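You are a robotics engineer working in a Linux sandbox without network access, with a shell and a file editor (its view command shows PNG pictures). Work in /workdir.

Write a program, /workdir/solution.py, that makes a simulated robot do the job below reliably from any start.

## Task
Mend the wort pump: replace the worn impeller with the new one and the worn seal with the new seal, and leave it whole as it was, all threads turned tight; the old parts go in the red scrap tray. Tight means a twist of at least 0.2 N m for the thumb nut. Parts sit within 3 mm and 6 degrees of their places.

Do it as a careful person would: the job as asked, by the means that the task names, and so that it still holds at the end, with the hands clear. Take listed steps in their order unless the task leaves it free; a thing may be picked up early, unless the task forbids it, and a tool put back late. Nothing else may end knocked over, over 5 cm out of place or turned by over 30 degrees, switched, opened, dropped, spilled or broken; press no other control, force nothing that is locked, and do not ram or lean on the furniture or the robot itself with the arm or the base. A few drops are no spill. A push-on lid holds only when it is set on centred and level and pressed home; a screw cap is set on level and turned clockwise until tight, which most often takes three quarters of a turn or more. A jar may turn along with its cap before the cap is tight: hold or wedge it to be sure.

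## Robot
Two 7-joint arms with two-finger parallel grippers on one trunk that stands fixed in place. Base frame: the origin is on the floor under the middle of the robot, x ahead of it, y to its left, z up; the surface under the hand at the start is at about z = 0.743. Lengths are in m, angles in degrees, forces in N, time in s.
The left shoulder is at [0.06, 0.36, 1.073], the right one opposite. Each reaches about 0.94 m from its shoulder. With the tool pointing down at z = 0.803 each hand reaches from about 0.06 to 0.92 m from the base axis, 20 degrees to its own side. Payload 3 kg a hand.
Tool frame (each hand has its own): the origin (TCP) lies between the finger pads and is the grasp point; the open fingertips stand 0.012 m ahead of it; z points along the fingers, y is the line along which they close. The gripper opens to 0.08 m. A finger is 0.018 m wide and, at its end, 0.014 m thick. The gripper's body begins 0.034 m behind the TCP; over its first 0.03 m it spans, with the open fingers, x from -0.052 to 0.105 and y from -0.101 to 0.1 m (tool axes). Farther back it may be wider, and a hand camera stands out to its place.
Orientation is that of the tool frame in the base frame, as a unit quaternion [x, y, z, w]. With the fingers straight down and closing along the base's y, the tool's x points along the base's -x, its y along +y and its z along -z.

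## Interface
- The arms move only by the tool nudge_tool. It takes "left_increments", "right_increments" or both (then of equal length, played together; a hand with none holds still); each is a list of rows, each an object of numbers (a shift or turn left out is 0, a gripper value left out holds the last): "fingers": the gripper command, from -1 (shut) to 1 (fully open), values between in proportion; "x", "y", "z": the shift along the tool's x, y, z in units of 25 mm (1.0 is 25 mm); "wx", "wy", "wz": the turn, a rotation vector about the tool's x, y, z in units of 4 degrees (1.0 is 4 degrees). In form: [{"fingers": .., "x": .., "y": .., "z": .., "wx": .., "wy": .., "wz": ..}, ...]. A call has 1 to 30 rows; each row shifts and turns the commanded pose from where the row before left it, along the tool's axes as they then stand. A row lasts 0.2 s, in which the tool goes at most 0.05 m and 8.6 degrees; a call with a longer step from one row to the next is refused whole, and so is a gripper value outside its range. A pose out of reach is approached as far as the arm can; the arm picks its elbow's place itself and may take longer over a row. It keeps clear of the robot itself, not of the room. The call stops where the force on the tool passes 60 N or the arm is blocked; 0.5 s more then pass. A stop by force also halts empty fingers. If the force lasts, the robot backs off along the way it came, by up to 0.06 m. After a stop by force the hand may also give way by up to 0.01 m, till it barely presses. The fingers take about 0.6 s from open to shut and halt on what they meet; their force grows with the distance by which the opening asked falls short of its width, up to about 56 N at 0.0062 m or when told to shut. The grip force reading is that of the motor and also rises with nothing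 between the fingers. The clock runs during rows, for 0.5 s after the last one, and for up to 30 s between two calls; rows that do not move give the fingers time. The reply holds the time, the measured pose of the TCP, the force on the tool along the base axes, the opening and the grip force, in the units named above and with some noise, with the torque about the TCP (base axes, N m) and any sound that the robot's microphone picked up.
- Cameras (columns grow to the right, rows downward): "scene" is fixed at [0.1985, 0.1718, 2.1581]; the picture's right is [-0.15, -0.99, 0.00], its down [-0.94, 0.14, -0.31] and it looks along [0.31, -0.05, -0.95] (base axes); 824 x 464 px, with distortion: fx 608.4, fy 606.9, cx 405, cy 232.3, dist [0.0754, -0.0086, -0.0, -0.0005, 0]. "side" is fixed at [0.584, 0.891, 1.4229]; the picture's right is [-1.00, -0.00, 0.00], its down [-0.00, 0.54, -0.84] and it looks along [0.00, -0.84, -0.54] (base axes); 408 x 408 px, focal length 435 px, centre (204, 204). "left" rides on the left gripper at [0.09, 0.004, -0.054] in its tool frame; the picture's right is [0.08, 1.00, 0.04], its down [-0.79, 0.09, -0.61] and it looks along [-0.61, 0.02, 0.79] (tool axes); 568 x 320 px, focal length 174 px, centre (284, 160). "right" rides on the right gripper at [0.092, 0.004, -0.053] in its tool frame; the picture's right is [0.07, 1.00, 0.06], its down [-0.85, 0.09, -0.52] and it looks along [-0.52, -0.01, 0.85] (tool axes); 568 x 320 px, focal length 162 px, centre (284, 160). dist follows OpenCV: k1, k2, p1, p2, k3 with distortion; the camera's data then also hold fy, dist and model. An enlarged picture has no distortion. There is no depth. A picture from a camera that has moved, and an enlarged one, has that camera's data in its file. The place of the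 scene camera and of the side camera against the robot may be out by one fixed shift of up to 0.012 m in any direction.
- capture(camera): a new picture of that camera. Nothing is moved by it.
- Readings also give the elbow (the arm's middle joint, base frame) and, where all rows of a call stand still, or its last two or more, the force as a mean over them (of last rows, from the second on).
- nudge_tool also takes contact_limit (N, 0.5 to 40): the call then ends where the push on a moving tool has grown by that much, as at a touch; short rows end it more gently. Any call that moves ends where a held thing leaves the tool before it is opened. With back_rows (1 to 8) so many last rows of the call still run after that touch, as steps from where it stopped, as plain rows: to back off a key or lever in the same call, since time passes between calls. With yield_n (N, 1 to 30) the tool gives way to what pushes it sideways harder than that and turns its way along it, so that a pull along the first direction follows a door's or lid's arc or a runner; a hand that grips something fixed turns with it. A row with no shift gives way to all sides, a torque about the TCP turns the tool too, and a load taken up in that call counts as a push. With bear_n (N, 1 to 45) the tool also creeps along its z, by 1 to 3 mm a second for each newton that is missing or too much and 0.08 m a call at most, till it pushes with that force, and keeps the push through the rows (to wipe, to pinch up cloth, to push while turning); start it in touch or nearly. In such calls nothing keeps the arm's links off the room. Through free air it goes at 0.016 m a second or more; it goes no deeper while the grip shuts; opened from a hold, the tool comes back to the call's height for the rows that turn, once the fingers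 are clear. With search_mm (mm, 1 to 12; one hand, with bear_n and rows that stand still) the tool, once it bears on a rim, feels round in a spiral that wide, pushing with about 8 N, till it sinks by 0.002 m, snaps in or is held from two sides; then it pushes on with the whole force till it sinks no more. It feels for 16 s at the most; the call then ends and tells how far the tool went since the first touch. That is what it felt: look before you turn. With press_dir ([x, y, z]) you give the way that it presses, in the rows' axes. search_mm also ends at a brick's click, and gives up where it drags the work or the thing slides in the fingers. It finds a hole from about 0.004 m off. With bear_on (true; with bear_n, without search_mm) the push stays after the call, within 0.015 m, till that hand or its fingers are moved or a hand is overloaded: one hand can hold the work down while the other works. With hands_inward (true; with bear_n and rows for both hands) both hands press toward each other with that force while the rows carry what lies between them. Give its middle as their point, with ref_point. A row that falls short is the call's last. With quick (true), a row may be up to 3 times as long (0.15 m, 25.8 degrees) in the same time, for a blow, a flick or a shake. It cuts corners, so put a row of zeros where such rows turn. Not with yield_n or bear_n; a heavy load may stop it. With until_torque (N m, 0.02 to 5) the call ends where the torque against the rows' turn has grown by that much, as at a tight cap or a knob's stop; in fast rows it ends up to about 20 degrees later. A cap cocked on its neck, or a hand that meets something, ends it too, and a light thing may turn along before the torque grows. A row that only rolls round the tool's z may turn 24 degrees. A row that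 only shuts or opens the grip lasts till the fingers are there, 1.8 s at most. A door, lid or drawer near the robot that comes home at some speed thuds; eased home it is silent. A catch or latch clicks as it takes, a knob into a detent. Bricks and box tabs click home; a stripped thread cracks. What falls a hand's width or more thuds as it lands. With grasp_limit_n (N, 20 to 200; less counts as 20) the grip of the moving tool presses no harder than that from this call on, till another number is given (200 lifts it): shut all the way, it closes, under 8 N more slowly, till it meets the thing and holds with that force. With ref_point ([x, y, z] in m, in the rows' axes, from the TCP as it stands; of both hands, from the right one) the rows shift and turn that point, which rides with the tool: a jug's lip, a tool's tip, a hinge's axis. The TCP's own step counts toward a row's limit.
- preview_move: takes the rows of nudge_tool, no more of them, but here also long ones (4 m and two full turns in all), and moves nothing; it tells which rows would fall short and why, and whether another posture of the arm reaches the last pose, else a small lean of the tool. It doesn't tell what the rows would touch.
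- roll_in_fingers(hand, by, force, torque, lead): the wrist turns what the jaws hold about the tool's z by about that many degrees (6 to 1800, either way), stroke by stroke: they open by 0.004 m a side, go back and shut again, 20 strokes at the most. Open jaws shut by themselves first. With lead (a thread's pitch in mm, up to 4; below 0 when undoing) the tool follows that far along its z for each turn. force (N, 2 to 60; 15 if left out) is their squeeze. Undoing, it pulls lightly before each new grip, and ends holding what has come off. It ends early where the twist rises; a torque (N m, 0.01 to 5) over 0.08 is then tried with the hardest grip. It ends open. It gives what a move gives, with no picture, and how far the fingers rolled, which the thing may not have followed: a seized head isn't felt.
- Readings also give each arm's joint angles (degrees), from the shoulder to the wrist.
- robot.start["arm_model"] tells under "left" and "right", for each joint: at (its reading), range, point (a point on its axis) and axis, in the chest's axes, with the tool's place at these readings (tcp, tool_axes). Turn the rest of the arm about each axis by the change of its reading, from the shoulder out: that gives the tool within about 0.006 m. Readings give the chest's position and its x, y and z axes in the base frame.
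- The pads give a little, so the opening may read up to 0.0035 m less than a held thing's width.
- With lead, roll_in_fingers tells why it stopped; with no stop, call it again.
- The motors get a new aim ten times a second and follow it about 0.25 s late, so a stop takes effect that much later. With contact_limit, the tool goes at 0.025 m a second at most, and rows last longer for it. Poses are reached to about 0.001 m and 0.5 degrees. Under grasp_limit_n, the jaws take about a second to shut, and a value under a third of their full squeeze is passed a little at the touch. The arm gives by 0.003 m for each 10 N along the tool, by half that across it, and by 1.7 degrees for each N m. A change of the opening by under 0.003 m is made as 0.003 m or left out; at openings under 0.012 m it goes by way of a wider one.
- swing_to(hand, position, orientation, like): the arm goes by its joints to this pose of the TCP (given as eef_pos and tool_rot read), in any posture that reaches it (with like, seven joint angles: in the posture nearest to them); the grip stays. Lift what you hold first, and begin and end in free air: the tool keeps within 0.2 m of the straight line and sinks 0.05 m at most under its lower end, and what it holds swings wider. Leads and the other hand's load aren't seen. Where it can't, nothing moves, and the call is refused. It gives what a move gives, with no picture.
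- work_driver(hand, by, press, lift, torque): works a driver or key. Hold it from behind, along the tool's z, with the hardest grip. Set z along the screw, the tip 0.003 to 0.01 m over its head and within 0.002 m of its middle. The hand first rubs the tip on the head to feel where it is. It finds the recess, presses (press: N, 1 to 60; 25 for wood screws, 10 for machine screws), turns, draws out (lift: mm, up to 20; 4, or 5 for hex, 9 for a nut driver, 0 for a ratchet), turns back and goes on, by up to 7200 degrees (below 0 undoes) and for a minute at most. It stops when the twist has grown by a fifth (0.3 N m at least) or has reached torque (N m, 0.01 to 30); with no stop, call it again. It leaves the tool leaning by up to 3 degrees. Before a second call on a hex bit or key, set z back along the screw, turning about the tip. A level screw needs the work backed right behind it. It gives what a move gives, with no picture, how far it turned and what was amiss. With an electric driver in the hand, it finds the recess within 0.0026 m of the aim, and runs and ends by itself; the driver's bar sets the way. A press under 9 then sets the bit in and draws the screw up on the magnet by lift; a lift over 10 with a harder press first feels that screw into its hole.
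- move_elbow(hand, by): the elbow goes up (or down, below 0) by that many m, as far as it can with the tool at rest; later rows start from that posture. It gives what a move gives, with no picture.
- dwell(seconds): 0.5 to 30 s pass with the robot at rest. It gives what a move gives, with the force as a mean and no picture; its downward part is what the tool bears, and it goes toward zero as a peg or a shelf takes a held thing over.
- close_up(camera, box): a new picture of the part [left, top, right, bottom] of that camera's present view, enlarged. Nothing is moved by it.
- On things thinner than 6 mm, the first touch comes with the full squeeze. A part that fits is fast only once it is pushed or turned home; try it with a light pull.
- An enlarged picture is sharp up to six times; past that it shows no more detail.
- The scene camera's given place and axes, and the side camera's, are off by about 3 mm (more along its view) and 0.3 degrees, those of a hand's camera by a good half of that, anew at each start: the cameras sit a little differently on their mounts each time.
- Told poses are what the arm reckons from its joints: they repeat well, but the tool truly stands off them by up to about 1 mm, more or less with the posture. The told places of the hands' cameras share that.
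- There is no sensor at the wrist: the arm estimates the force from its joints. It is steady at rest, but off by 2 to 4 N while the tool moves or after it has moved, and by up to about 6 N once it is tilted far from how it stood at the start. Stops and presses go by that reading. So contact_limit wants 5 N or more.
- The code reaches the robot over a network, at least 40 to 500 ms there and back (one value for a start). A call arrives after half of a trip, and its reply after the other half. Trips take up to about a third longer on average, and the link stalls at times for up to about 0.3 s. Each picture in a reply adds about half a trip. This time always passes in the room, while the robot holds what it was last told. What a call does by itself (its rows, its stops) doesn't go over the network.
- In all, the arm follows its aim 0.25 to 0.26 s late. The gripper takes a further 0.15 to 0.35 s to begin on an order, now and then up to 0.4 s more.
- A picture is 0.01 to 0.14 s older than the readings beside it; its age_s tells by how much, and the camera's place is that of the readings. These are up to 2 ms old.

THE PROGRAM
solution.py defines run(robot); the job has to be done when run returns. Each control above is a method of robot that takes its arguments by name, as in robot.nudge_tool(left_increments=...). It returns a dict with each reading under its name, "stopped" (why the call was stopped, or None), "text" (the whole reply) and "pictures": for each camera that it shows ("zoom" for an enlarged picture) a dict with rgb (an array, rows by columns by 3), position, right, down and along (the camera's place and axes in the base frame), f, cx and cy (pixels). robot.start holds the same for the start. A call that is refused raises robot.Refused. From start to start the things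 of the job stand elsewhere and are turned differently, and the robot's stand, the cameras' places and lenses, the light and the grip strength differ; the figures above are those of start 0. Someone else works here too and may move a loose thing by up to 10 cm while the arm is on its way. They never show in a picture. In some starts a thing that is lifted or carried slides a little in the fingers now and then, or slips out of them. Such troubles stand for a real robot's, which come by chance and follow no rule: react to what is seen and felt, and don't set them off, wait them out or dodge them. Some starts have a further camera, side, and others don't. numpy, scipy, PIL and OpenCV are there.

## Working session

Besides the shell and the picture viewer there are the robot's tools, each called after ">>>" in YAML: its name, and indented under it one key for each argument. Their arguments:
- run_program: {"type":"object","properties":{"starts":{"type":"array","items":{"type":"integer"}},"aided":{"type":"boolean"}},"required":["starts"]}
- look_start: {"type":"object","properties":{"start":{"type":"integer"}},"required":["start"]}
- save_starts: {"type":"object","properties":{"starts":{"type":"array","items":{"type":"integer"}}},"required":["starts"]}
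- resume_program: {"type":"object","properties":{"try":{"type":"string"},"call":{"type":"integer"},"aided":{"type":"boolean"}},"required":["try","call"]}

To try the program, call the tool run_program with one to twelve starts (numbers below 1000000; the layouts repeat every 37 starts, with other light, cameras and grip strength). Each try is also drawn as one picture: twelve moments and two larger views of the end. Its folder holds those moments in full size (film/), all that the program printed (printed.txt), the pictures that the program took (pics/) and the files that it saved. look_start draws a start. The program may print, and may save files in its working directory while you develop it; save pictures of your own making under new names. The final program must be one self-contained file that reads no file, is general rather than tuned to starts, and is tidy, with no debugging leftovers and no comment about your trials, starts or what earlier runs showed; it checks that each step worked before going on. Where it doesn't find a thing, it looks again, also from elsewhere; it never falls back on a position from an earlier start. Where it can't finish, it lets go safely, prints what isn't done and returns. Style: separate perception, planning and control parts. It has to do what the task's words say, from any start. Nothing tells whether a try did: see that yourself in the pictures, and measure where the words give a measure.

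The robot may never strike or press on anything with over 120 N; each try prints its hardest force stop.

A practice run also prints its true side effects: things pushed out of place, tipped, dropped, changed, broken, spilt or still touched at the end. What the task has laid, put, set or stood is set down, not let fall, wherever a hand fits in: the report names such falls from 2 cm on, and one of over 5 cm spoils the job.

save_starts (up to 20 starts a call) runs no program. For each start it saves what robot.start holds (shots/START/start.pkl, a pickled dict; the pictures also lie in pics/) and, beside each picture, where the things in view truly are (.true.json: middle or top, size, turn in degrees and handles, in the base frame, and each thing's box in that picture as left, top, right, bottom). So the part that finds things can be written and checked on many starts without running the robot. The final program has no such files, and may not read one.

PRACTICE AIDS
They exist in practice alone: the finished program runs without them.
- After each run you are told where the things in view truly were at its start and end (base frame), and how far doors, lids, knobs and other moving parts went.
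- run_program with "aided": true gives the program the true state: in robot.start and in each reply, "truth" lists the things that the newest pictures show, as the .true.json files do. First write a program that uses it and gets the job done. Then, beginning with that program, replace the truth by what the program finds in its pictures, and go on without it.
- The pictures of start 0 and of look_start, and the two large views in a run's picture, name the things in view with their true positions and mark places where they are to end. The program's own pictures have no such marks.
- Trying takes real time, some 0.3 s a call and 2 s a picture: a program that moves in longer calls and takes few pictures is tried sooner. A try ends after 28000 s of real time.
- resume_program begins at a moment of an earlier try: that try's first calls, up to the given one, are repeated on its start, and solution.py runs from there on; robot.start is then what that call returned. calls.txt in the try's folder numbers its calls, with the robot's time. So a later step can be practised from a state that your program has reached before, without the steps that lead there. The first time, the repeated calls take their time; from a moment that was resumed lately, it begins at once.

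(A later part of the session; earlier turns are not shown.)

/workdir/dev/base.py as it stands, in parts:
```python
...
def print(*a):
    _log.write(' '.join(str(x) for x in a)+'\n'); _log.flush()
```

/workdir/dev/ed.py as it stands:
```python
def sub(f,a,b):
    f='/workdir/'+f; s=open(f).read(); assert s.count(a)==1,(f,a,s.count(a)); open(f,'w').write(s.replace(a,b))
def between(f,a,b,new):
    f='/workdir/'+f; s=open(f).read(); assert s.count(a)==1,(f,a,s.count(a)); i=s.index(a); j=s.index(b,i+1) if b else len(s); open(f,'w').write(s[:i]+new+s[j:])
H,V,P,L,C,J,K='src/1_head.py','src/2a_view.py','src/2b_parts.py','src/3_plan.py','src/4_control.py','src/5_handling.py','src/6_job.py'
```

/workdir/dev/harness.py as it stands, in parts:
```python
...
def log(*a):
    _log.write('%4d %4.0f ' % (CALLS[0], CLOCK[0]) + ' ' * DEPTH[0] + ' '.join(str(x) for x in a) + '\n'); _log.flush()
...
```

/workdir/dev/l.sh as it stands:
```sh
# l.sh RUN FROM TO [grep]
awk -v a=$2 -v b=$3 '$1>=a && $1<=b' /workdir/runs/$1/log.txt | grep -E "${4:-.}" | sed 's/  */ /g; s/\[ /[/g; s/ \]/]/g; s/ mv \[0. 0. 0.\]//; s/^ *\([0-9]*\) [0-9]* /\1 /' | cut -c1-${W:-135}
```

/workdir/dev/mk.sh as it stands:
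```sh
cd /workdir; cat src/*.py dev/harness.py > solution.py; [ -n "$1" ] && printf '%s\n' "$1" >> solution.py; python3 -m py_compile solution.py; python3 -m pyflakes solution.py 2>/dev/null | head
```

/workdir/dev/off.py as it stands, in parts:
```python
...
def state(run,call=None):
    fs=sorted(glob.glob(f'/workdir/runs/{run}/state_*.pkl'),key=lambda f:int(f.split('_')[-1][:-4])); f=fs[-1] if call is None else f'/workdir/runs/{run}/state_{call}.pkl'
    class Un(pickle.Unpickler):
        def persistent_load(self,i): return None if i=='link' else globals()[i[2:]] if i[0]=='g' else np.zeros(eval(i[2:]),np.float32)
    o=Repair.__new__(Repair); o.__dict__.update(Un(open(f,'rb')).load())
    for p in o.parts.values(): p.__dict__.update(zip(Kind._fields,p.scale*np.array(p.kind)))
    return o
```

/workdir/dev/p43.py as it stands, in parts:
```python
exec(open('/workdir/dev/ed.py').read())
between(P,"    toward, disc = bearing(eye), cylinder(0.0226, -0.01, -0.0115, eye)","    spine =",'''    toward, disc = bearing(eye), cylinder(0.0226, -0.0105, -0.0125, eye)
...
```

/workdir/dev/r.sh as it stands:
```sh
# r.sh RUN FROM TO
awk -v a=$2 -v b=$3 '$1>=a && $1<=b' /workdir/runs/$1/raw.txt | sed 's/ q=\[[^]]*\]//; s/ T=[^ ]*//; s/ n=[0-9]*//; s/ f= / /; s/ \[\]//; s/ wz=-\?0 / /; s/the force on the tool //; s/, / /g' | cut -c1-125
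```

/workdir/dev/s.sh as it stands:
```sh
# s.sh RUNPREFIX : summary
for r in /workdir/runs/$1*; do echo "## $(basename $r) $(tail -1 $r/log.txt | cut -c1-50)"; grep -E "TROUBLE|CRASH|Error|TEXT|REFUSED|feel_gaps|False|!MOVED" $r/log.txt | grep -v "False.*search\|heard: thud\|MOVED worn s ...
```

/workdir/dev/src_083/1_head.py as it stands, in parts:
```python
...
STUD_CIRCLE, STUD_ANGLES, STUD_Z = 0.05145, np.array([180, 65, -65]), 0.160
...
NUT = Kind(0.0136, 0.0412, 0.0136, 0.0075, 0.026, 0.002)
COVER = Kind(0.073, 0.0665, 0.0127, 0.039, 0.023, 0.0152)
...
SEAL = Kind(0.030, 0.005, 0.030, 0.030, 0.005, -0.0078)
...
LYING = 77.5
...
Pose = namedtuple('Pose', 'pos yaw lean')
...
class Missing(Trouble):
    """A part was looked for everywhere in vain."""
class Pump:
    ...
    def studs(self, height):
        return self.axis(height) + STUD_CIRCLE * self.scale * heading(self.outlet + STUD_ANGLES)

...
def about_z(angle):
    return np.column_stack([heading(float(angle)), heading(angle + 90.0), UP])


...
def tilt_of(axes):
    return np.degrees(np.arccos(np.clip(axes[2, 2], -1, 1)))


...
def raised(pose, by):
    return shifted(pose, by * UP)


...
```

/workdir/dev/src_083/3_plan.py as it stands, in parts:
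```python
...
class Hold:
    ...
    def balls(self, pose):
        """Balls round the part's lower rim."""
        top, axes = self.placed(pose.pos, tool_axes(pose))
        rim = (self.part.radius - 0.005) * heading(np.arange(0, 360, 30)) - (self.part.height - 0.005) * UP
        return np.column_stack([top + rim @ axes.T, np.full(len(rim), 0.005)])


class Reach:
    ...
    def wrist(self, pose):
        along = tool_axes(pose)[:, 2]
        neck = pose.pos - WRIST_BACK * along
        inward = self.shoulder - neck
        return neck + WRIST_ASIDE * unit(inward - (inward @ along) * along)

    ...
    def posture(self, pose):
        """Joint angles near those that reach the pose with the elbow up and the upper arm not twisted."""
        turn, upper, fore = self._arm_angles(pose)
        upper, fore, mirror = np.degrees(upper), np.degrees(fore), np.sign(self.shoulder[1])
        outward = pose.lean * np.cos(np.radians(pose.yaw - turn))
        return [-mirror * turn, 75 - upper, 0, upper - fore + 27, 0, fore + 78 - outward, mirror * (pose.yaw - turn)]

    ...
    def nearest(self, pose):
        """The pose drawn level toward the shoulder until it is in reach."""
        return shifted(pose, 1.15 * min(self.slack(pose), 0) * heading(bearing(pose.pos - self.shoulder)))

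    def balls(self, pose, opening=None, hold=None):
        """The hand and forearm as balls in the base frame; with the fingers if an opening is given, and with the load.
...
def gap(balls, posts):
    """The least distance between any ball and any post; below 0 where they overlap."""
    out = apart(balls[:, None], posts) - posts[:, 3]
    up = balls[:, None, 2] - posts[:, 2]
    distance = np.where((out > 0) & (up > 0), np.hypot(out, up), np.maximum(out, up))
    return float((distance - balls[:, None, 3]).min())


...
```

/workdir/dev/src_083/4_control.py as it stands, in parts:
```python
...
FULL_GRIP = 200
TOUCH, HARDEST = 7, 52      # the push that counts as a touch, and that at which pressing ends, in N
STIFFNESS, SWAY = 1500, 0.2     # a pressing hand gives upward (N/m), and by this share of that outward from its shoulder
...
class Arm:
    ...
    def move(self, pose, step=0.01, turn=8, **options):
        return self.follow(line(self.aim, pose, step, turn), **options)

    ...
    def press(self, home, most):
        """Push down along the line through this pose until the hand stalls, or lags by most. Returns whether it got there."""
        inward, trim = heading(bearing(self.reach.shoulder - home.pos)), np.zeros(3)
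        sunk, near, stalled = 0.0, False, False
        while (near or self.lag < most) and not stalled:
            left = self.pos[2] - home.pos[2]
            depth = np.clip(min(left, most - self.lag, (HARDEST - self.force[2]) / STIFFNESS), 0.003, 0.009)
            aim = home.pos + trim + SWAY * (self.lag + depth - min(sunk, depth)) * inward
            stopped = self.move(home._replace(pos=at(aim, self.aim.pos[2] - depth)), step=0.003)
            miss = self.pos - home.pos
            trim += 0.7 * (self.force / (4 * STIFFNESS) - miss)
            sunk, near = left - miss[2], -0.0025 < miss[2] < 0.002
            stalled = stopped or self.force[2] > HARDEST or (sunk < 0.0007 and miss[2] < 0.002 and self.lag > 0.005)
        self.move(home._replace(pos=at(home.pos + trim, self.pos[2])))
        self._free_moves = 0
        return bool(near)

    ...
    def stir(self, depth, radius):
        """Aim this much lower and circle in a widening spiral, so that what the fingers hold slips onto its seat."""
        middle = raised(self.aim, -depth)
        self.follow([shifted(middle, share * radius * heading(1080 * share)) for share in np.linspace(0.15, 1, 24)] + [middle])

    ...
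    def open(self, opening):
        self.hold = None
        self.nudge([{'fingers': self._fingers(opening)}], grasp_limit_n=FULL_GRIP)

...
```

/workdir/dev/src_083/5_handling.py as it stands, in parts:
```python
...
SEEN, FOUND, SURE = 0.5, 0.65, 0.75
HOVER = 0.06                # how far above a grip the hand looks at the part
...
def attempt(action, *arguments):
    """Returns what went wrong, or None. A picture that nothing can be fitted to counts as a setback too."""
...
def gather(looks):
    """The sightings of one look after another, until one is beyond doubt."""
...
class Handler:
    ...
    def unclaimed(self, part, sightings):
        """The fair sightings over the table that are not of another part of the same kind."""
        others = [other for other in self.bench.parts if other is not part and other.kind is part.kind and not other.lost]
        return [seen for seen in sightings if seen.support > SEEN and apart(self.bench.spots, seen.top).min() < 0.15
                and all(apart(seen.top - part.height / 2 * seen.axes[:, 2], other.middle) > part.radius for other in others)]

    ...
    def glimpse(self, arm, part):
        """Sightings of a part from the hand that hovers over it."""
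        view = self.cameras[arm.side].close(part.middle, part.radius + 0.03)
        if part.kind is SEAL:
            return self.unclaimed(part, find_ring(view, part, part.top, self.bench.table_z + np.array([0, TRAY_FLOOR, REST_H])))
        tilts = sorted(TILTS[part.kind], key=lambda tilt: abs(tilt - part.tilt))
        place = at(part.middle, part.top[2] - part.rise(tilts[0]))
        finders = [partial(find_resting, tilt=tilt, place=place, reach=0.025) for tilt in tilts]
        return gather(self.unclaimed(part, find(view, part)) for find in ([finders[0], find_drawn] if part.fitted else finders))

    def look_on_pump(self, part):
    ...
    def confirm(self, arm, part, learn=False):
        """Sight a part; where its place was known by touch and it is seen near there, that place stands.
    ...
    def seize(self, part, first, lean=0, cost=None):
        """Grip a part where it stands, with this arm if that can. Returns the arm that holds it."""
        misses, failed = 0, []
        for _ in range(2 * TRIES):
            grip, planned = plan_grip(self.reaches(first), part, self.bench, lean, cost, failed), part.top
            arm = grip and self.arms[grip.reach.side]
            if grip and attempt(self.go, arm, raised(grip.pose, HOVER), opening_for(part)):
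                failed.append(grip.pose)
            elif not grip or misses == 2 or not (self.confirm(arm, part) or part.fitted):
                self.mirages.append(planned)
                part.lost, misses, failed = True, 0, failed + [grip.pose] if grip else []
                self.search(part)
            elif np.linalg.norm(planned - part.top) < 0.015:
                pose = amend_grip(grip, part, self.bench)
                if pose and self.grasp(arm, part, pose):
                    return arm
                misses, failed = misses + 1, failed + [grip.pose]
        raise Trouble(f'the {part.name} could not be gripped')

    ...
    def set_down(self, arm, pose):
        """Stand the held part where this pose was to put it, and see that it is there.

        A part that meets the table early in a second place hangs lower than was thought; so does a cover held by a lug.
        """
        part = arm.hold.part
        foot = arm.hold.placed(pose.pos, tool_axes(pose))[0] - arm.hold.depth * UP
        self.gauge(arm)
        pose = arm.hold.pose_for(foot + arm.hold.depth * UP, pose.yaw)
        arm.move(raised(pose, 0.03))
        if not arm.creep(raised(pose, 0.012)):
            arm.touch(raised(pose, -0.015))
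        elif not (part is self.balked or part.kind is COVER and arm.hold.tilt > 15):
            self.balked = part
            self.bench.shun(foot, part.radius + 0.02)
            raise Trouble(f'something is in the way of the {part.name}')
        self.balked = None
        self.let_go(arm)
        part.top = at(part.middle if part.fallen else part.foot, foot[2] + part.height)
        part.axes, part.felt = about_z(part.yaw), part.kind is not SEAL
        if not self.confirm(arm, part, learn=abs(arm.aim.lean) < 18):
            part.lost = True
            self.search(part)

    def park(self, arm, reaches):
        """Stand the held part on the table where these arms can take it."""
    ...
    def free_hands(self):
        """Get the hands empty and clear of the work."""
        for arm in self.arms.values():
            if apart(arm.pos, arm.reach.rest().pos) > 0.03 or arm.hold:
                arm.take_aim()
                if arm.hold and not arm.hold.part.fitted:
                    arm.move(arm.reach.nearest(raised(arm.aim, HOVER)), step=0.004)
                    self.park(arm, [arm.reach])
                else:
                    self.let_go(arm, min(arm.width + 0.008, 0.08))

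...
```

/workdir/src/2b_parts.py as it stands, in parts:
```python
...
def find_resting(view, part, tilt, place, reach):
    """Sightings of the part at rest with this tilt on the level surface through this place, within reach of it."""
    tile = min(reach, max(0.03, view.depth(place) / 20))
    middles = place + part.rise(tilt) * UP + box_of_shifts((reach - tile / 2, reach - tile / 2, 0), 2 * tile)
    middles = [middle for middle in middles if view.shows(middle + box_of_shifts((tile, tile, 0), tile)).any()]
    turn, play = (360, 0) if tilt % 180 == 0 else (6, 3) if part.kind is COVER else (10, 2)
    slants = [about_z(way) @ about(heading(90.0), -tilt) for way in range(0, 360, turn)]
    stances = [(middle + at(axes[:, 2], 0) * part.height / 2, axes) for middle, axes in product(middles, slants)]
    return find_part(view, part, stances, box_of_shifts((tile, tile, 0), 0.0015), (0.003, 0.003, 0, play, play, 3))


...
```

```bash
cd /workdir && cat > dev/p44.py <<'E'
exec(open('/workdir/dev/ed.py').read())
sub(P,"""    turn, play = (360, 0) if tilt % 180 == 0 else (6, 3) if part.kind is COVER else (10, 2)
""","""    turn, play, lift = {0: (360, 0, 0), 180: (360, 2, 0.001), LYING: (10, 2, 0)}.get(tilt, (6, 3, 0))
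""")
sub(P,"(0.003, 0.003, 0, play, play, 3))","(0.003, 0.003, lift, play, play, 3))")
sub(J,'''        """Sightings of a part from the hand that hovers over it."""''','''        """Sightings of a part from the hand that hovers over it. To count as newly fallen, it must be well seen."""''')
sub(J,"""        return gather(self.unclaimed(part, find(view, part)) for find in ([finders[0], find_drawn] if part.fitted else finders))
""","""        sightings = gather(self.unclaimed(part, find(view, part)) for find in ([finders[0], find_drawn] if part.fitted else finders))
        return [seen for seen in sightings if seen.support > FOUND or tilt_of(seen.axes) < part.tilt + 30]
""")
sub(J,"not (self.confirm(arm, part) or part.fitted):","not (self.confirm(arm, part) or part.fitted and not part.fallen):")
sub(J,"part.axes, part.felt = about_z(part.yaw), part.kind is not SEAL","part.axes, part.felt = about_z(part.yaw), part.kind in (NUT, COVER)")
sub(J,'''        """Get the hands empty and clear of the work."""''','''        """Get the hands empty and clear of the work. A part may not have sat in the hand as was thought."""''')
sub(J,"""                if arm.hold and not arm.hold.part.fitted:
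                    arm.move(arm.reach.nearest(raised(arm.aim, HOVER)), step=0.004)
                    self.park(arm, [arm.reach])
""","""                part = arm.hold and arm.hold.part
                if part and not part.fitted:
                    arm.move(arm.reach.nearest(raised(arm.aim, HOVER)), step=0.004)
                    self.park(arm, [arm.reach])
                    part.felt = False
""")
sub(C,"TOUCH, HARDEST = 7, 52      # the push that counts as a touch, and that at which pressing ends, in N","TOUCH, JAMMED, HARDEST = 7, 46, 52      # the push that counts as a touch, as a jam, and at which pressing ends, in N")
sub(C,'''        """Push down along the line through this pose until the hand stalls, or lags by most. Returns whether it got there."""''','''        """Push down along the line through this pose until the hand stalls, or lags by most. Returns whether it got there.

        What jams on the way is wiggled.
        """''')
sub(C,"(HARDEST - self.force[2]) / STIFFNESS), 0.003, 0.009)","(JAMMED - self.force[2]) / STIFFNESS), 0.003, 0.009)")
sub(C,"""            miss = self.pos - home.pos
            trim +=""","""            if self.force[2] > JAMMED and self.pos[2] > home.pos[2] + 0.002:
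                self.stir(0.0, 0.002)
            miss = self.pos - home.pos
            trim +=""")
E
python3 dev/p44.py; cat > dev/x22.py <<'E'
CAP[:]=[1500,25]; UNTIL='fit the new seal'
def again(self):
    del HOOK['fit the new seal']
    for i in range(4):
        log('-- again', i)
        if attempt(self.fit_impeller): attempt(self.hands.recover)
    raise Missing('enough')
HOOK['fit the new seal']=again
E
sh dev/mk.sh "$(cat dev/x22.py)"
```

```text
(no output)
```

>>> run_program:
  starts: [70,74,78]
  aided: true

```text
start 70: the program ran to its end; ended at 1061 s after 648 calls; force stops 1, the hardest at 60 N; side effects: none; picture: runs/084_start70/film.png
truly, at the start (base frame, m): new impeller middle [0.589, 0.115, 0.758], turned -103.0 degrees; new seal middle [0.617, 0.283, 0.754], turned -157.0 degrees; pump cover middle [0.692, 0.076, 0.912], turned -78.0 degrees; thumb nut middle [0.742, 0.069, 0.908], turned -78.0 degrees; thumb nut middle [0.68, 0.133, 0.909], turned -166.0 degrees; thumb nut middle [0.648, 0.05, 0.909], turned -74.0 degrees; worn seal middle [0.69, 0.081, 0.876], turned -78.0 degrees; scrap tray top [0.712, -0.213, 0.741], turned -29.0 degrees; seal rest middle [0.619, 0.285, 0.744], turned -60.0 degrees
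truly, at the end (base frame, m): new impeller middle [0.691, 0.081, 0.875], turned -123.0 degrees; new seal middle [0.617, 0.283, 0.754], turned -157.0 degrees; pump cover middle [0.426, 0.193, 0.77], turned -78.0 degrees; thumb nut middle [0.591, -0.1, 0.757], turned 2.0 degrees; thumb nut middle [0.514, -0.026, 0.757], turned 73.0 degrees; thumb nut middle [0.424, 0.035, 0.757], turned 103.0 degrees; worn impeller middle [0.689, -0.252, 0.763], turned -88.0 degrees; worn seal middle [0.731, -0.172, 0.743], turned -59.0 degrees; scrap tray top [0.712, -0.213, 0.741], turned -29.0 degrees
Setback: the new impeller slipped out of the fingers.
Setback: the new impeller slipped out of the fingers.
Setback: enough.
Not done: fit the new seal.

start 74: the program ran to its end; ended at 1197 s after 717 calls; force stops 1, the hardest at 71 N; side effects: none; picture: runs/084_start74/film.png
truly, at the start (base frame, m): new impeller middle [0.571, 0.304, 0.766], turned 157.0 degrees; new seal middle [0.792, 0.355, 0.761], turned -165.0 degrees; pump cover middle [0.68, 0.163, 0.924], turned -89.0 degrees; thumb nut middle [0.729, 0.147, 0.92], turned 138.0 degrees; thumb nut middle [0.679, 0.223, 0.92], turned -109.0 degrees; thumb nut middle [0.632, 0.145, 0.92], turned 109.0 degrees; worn impeller middle [0.68, 0.169, 0.885], turned -89.0 degrees; scrap tray top [0.69, -0.105, 0.748], turned -105.0 degrees
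truly, at the end (base frame, m): new impeller middle [0.681, 0.169, 0.886], turned 28.0 degrees; new seal middle [0.792, 0.355, 0.761], turned -165.0 degrees; pump cover middle [0.442, 0.418, 0.778], turned -89.0 degrees; thumb nut middle [0.471, 0.169, 0.765], turned -118.0 degrees; thumb nut middle [0.5, 0.064, 0.765], turned -17.0 degrees; thumb nut middle [0.65, 0.393, 0.765], turned -130.0 degrees; worn impeller middle [0.644, -0.099, 0.77], turned -91.0 degrees; worn seal middle [0.732, -0.105, 0.75], turned -80.0 degrees; scrap tray top [0.69, -0.105, 0.748], turned -105.0 degrees
Setback: the new impeller slipped out of the fingers.
Setback: something is in the way of the new impeller.
Setback: enough.
Not done: fit the new seal.

start 78: the program ran to its end; ended at 1236 s after 618 calls; force stops 0; side effects: none; picture: runs/084_start78/film.png
truly, at the start (base frame, m): new impeller middle [0.696, 0.104, 0.753], turned -17.0 degrees; new seal middle [0.833, 0.164, 0.749], turned 18.0 degrees; pump cover middle [0.767, -0.008, 0.9], turned -100.0 degrees; thumb nut middle [0.809, -0.031, 0.896], turned -100.0 degrees; thumb nut middle [0.777, 0.047, 0.895], turned -100.0 degrees; thumb nut middle [0.72, -0.016, 0.896], turned -100.0 degrees; scrap tray top [0.638, -0.239, 0.736], turned -108.0 degrees; red scrap tray middle [0.638, -0.239, 0.747], turned -108.0 degrees
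truly, at the end (base frame, m): new impeller middle [0.768, -0.003, 0.864], turned 87.0 degrees; new seal middle [0.833, 0.164, 0.749], turned 18.0 degrees; pump cover middle [0.605, -0.45, 0.764], turned -100.0 degrees; thumb nut middle [0.574, 0.049, 0.752], turned -21.0 degrees; thumb nut middle [0.576, -0.056, 0.752], turned 76.0 degrees; thumb nut middle [0.529, 0.14, 0.752], turned 95.0 degrees; worn impeller middle [0.682, -0.253, 0.757], turned -145.0 degrees; worn seal middle [0.597, -0.238, 0.738], turned -137.0 degrees; scrap tray top [0.638, -0.239, 0.736], turned -108.0 degrees
Setback: the new impeller slipped out of the fingers.
Setback: enough.
Not done: fit the new seal.
```

```bash
cd /workdir && N=20 W=130 sh dev/s.sh 084; grep -h "passed" runs/084*/raw.txt | cut -c1-100
```

```text
## 084_start70  642 1052 TROUBLE enough
339 !MOVED new impeller [0.589 0.114 0.758] -> [0.579 0.089 0.757] -103.0 -62.0 79
339 TROUBLE the new impeller slipped out of the fingers
372 !MOVED new impeller [0.756 0.35 0.758] -> [0.787 0.361 0.759] -98.0 -88.0 4
372 TROUBLE the new impeller slipped out of the fingers
632 TEXT stopped in row 2 (left hand): the force on the tool passed its limit at 60 N (the readings are from after the stop); the 
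642 TROUBLE enough
## 084_start74  711 1190 TROUBLE enough
371 !MOVED new impeller [0.571 0.304 0.766] -> [0.647 0.275 0.775] 157.0 -57.0 150
371 TROUBLE the new impeller slipped out of the fingers
372 !MOVED new impeller [0.647 0.275 0.775] -> [0.726 0.352 0.764] -57.0 -32.0 77
410 TEXT stopped in row 4 (left hand): the force on the tool passed its limit at 71 N (the readings are from after the stop); the 
411 TROUBLE something is in the way of the new impeller
711 TROUBLE enough
## 084_start78  612 1224 TROUBLE enough
510 TROUBLE the new impeller slipped out of the fingers
612 TROUBLE enough
632 l n=2 dz=3.0 wz=0 f= [] p=[0.6905, 0.0807, 0.8973] F=[-3.9, 1.3, 3.0] T=0.15 w=0.0448 q=[ 13  36
410 l n=4 dz=15.7 wz=-1 f= [] p=[0.5198, 0.2805, 0.8221] F=[3.0, 0.7, 2.1] T=-0.32 w=0.0456 q=[ 7 42
```

```bash
cd /workdir && sh dev/r.sh 084_start70 622 640; echo; sh dev/l.sh 084_start74 372 425; sh dev/r.sh 084_start74 400 414
```

```text
622 l dz=3.0 p=[0.6908 0.0808 0.941] F=[-1.3 1.2 6.8] w=0.0452 
623 l dz=0.0 [30 5 [0.0004101579107956563 -0.0027990776448932834 0.9999959984594068]] p=[0.6929 0.0797 0.9361] F=[1.8 0.3 1.4
624 l dz=9.0 p=[0.6914 0.0787 0.9359] F=[2.6 -4.1 11.5] w=0.045 
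625 l dz=9.0 p=[0.6911 0.0796 0.9357] F=[1.2 -3.5 26.8] w=0.045 
626 l dz=9.0 p=[0.6904 0.0806 0.9327] F=[1.2 -3.0 36.0] w=0.045 
627 l dz=6.7 p=[0.6902 0.0805 0.9255] F=[1.0 -0.3 36.2] w=0.045 
628 l dz=6.5 p=[0.6905 0.0803 0.9181] F=[0.8 -0.8 35.4] w=0.045 
629 l dz=7.1 p=[0.6906 0.0805 0.9116] F=[-0.5 -0.3 36.1] w=0.045 
630 l dz=6.6 p=[0.6905 0.0807 0.9063] F=[-2.6 0.7 37.5] w=0.045 
631 l dz=5.7 p=[0.6906 0.0809 0.8991] F=[-2.1 -0.3 37.1] w=0.045 
632 l dz=3.0 p=[0.6905 0.0807 0.8973] F=[-3.9 1.3 3.0] w=0.0448  passed its limit at 60 N (the readings
633 l dz=-0.0 p=[0.6906 0.0807 0.8974] F=[0.5 -4.3 1.5] w=0.0448 
634 l dz=-0.1 p=[0.6906 0.0807 0.8974] F=[0.9 -4.5 1.3] w=0.0448 
635 l dz=0.0 f=0.498 [200] p=[0.6906 0.0807 0.8973] F=[0.0 -0.4 0.8] w=0.06 
636 l dz=-60.0 p=[0.6903 0.0835 0.9571] F=[0.6 0.2 0.0] w=0.06 
637 l dz=18.3 f=-0.7 p=[0.6896 0.081 0.9387] F=[-0.5 0.0 0.2] w=0.0124 
638 l dz=29.9 [7] p=[0.6899 0.0802 0.9096] F=[-0.2 1.6 2.9] w=0.0124 
639 l dz=3.0 p=[0.6899 0.0802 0.9096] F=[0.5 1.3 8.5] w=0.0124 
640 l dz=3.0 p=[0.6899 0.0802 0.9096] F=[-1.5 0.6 12.2] w=0.0124 

372 !MOVED new impeller [0.647 0.275 0.775] -> [0.726 0.352 0.764] -57.0 -32.0 77
382 accept True new impeller [0.727 0.353 0.764] tilt 77/77 ERR [0.6 0.9 0.4] dy -9.5 mv [149.8 26.9 -207.5] search 0.81
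382 ===== fit the new impeller
385 accept True new impeller [0.725 0.353 0.764] tilt 76/77 ERR [-1.1 0.8 0.3] dy -27.4 mv [-1.7 -0.1 0.] confirm 0.87
389 gauge l y-20 l0 w48.6 new impeller [0.725 0.353 0.764] tilt 76/77 ERR [-1. 1.9 0.3] dy -27.4 sup 0.96
389 grasp True l y-20 l0 w48.6 new impeller [0.725 0.353 0.764] tilt 76/77 ERR [-1. 1.9 0.3] dy -27.4 
392 gauge l y-95 l-0 w48.6 new impeller [0.537 0.273 0.824] tilt 76/77 ERR [0.5 1. 0.3] dy 3.6 mv [0.3 0.1 -0.3] sup 1.00
399 accept True new impeller [0.537 0.273 0.764] tilt 77/77 ERR [-1.4 1.2 0.4] dy 5.8 mv [-23.5 1.7 -19.1] confirm 0.89
401 accept True new impeller [0.536 0.272 0.764] tilt 76/77 ERR [-2.1 0.3 0.3] dy -9.6 mv [-0.7 -1.1 0.] confirm 0.87
405 gauge l y-4 l12 w45.6 new impeller [0.536 0.272 0.764] tilt 76/77 ERR [-2.1 0.2 0.3] dy -10.6 sup 0.81
405 grasp True l y-4 l12 w45.6 new impeller [0.536 0.272 0.764] tilt 76/77 ERR [-2.1 0.2 0.3] dy -10.6 
408 !SLID new impeller [-14.2 -0.1 12.2] [-12.9 -1.1 11.4] tilt 77 5
409 gauge l y11 l-62 w45.6 new impeller [0.516 0.275 0.83] tilt 4/5 ERR [0.3 1.1 0.6] dy -0.5 sup 0.88
410 !SLID new impeller [-12.9 -1.1 11.4] [-12.6 -1.3 12.3] tilt 5 10
410 TEXT stopped in row 4 (left hand): the force on the tool passed its limit at 71 N (the readings are from after the stop); the comma
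411 TROUBLE something is in the way of the new impeller
415 !SLID new impeller [-12.6 -1.3 12.3] [-16.6 0.1 13.7] tilt 10 3
416 gauge l y-124 l-62 w45.6 new impeller [0.5 -0.056 0.827] tilt 2/4 ERR [0.1 0.2 5.] dy -0.3 sup 0.93
423 accept True new impeller [0.499 -0.056 0.766] tilt 0/0 ERR [-0.3 0.4 -0.] dy 0.3 mv [-0.8 0.8 0.] confirm 0.93
423 ===== fit the new impeller
400 l dz=-0.7 wz=-90 f=0.526 p=[0.5213 0.2742 0.8328] F=[0.0 0.3 2.0] w=0.0608 
402 l dz=24.3 p=[0.5214 0.2733 0.8077] F=[-0.2 1.9 1.0] w=0.0608 
403 l dz=34.2 [7] p=[0.5216 0.2731 0.7732] F=[-0.7 -1.2 0.6] w=0.0608 
404 l dz=0.0 f=-1.0 [200] p=[0.5216 0.2731 0.773] F=[0.5 -1.2 1.2] w=0.0456 
407 l dz=-68.2 p=[0.5208 0.2732 0.8424] F=[1.0 -0.6 -0.6] w=0.0456 
408 l dz=-0.1 wz=-13 p=[0.5203 0.2762 0.8458] F=[1.3 2.9 2.3] w=0.0456 
410 l dz=15.7 wz=-1 p=[0.5198 0.2805 0.8221] F=[3.0 0.7 2.1] w=0.0456  passed its limit at 71 N (the readings
411 l dz=14.4 wz=-5 [7] p=[0.5197 0.2815 0.8216] F=[5.2 1.1 -1.4] w=0.0456  changed by as much as was asked; the c
412 l dz=-33.0 wz=-4 p=[0.5199 0.2807 0.8813] F=[5.9 1.5 -3.7] w=0.0456 
414 l dz=-27.5 p=[0.5197 0.2806 0.9315] F=[4.7 -0.4 -3.6] w=0.0456 
```

```bash
cd /workdir && grep "^40[89] \|^41[01] " runs/084_start74/raw.txt | grep -o "q=\[[^]]*\]"; grep -E "^ *4(08|09|10|11)" runs/084_start74/calls.txt | cut -c1-150; ls runs/084_start74/film; cat > dev/t1.py <<'E'
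exec(open('/workdir/dev/off.py').read())
o=state('084_start74',382); b=o.bench; r=o.hands.arms['left'].reach; imp=o.parts['new impeller']
posts=b.posts(imp)
for z in (0.8458,0.822,0.786):
    pose=Pose(np.array([0.5203,0.2762,z]),11,-62); B=r.balls(pose,0.046)
    g=[gap(B[i:i+1],posts) for i in range(len(B))]; i=np.argsort(g)[:3]; print(z,np.round(np.array(g)[i],3),B[i].round(3).tolist(),i,len(B))
print(r.posture(pose), r.wrist(pose), b.pump.foot,b.pump.studs(STUD_Z))
E
python3 dev/t1.py
```

```text
q=[ 8 43 -5  7]
q=[ 7 42 -4  3]
q=[ 7 42 -4  3]
408 674.9 s nudge_tool
409 675.0 s close_up
410 676.8 s nudge_tool
411 677.7 s nudge_tool
00_0s.png
01_40s.png
02_75s.png
03_128s.png
04_203s.png
05_288s.png
06_444s.png
07_580s.png
08_700s.png
09_865s.png
10_1011s.png
11_1197s.png
0.8458 [0.017 0.021 0.023] [[0.585, 0.203, 0.863, 0.018], [0.633, 0.298, 0.907, 0.055], [0.578, 0.202, 0.877, 0.018]] [ 0 22  9] 78
0.822 [0.016 0.017 0.023] [[0.633, 0.298, 0.883, 0.055], [0.585, 0.203, 0.839, 0.018], [0.578, 0.202, 0.853, 0.018]] [22  0  9] 78
0.786 [0.015 0.015 0.017] [[0.694, 0.31, 0.88, 0.06], [0.633, 0.298, 0.847, 0.055], [0.585, 0.203, 0.803, 0.018]] [23 22  0] 78
[np.float64(2.5384305367171556), np.float64(50.160297081172544), 0, np.float64(92.17197395003755), 0, np.float64(97.94494245069967), np.float64(13.538430536717156)] [0.6558 0.3338 0.956 ] [0.68   0.1701 0.7433] [[0.6789 0.2239 0.9108]
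 [0.7292 0.1483 0.9108]
 [0.6316 0.1463 0.9108]]
```

```bash
cd /workdir && python3 -c "
import cv2,numpy as np
a=cv2.imread('start0/pics/000_side.png'); b=cv2.imread('runs/084_start74/film/08_700s.png'); c=cv2.imread('runs/084_start74/film/04_203s.png'); print(a.shape,b.shape)
h=480
f=lambda im: cv2.resize(im,(int(im.shape[1]*h/im.shape[0]),h))
cv2.imwrite('view/a.png',np.hstack([f(a),f(b),f(c)]))"
```

```text
(408, 408, 3) (400, 640, 3)
```

View /workdir/view/a.png

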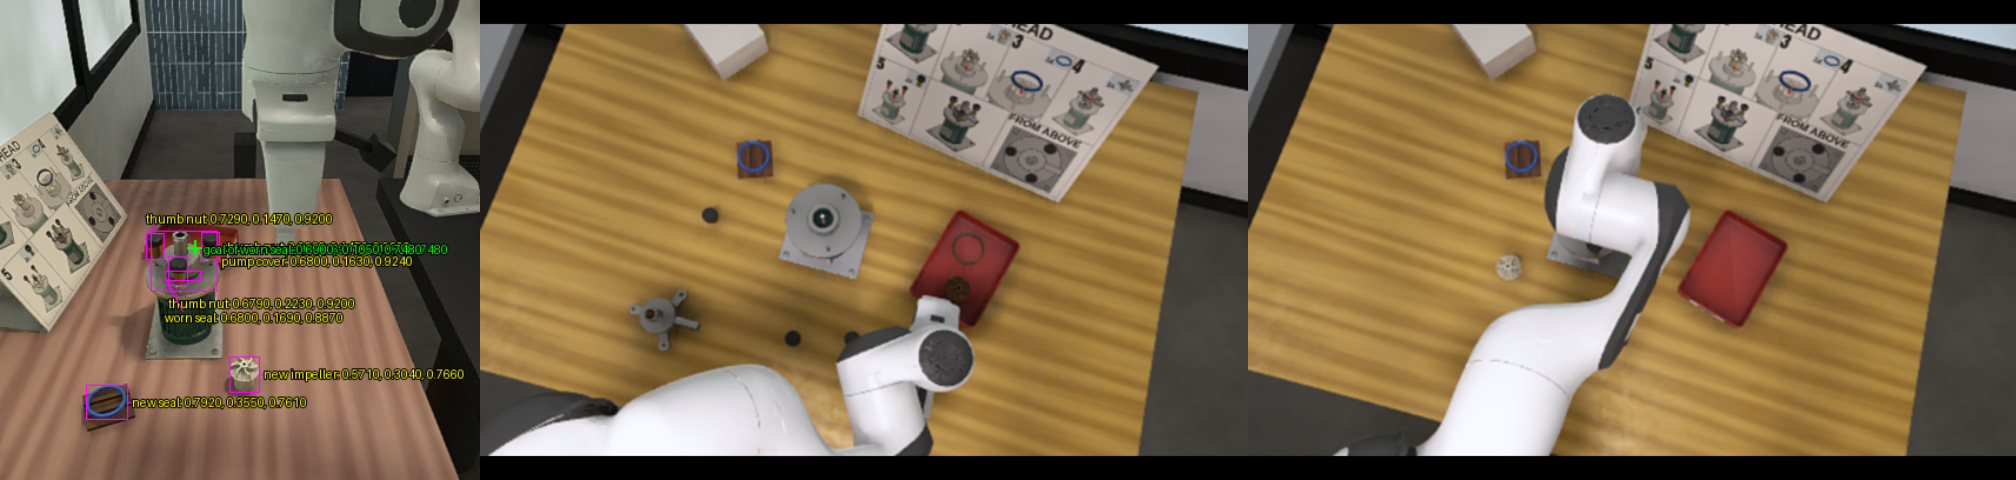

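```bash
cd /workdir && cat > dev/p45.py <<'E'
exec(open('/workdir/dev/ed.py').read())
between(L,"# The hand as balls","# One shut finger",'''# The hand as balls (x, y, z, radius) in its tool frame: palm, its back, plug, camera with its bracket, and neck.
HAND_BALLS = np.array([(x, y, -0.052, 0.018) for x in (-0.008, 0.008) for y in np.linspace(-0.084, 0.084, 9)]
                      + [(0, y, z, 0.026) for y in (-0.08, -0.05, 0.05, 0.08) for z in (-0.08, -0.13)]
                      + [(-0.042, y, -0.058, 0.014) for y in (-0.005, 0.012)]
                      + [(0.089, 0, -0.062, 0.027), (0.05, 0, -0.085, 0.02), (0, 0, -0.13, 0.055), (0, 0, -0.2, 0.06)])
''')
E
python3 dev/p45.py; python3 dev/t1.py | head -3; sh dev/mk.sh
```

```text
0.8458 [-0.006  0.002  0.009] [[0.605, 0.211, 0.883, 0.026], [0.648, 0.22, 0.907, 0.026], [0.643, 0.249, 0.907, 0.026]] [18 19 21] 86
0.822 [-0.022 -0.006 -0.004] [[0.648, 0.22, 0.883, 0.026], [0.605, 0.211, 0.86, 0.026], [0.643, 0.249, 0.883, 0.026]] [19 18 21] 86
0.786 [-0.033 -0.006 -0.005] [[0.648, 0.22, 0.847, 0.026], [0.605, 0.211, 0.824, 0.026], [0.643, 0.249, 0.847, 0.026]] [19 18 21] 86
```

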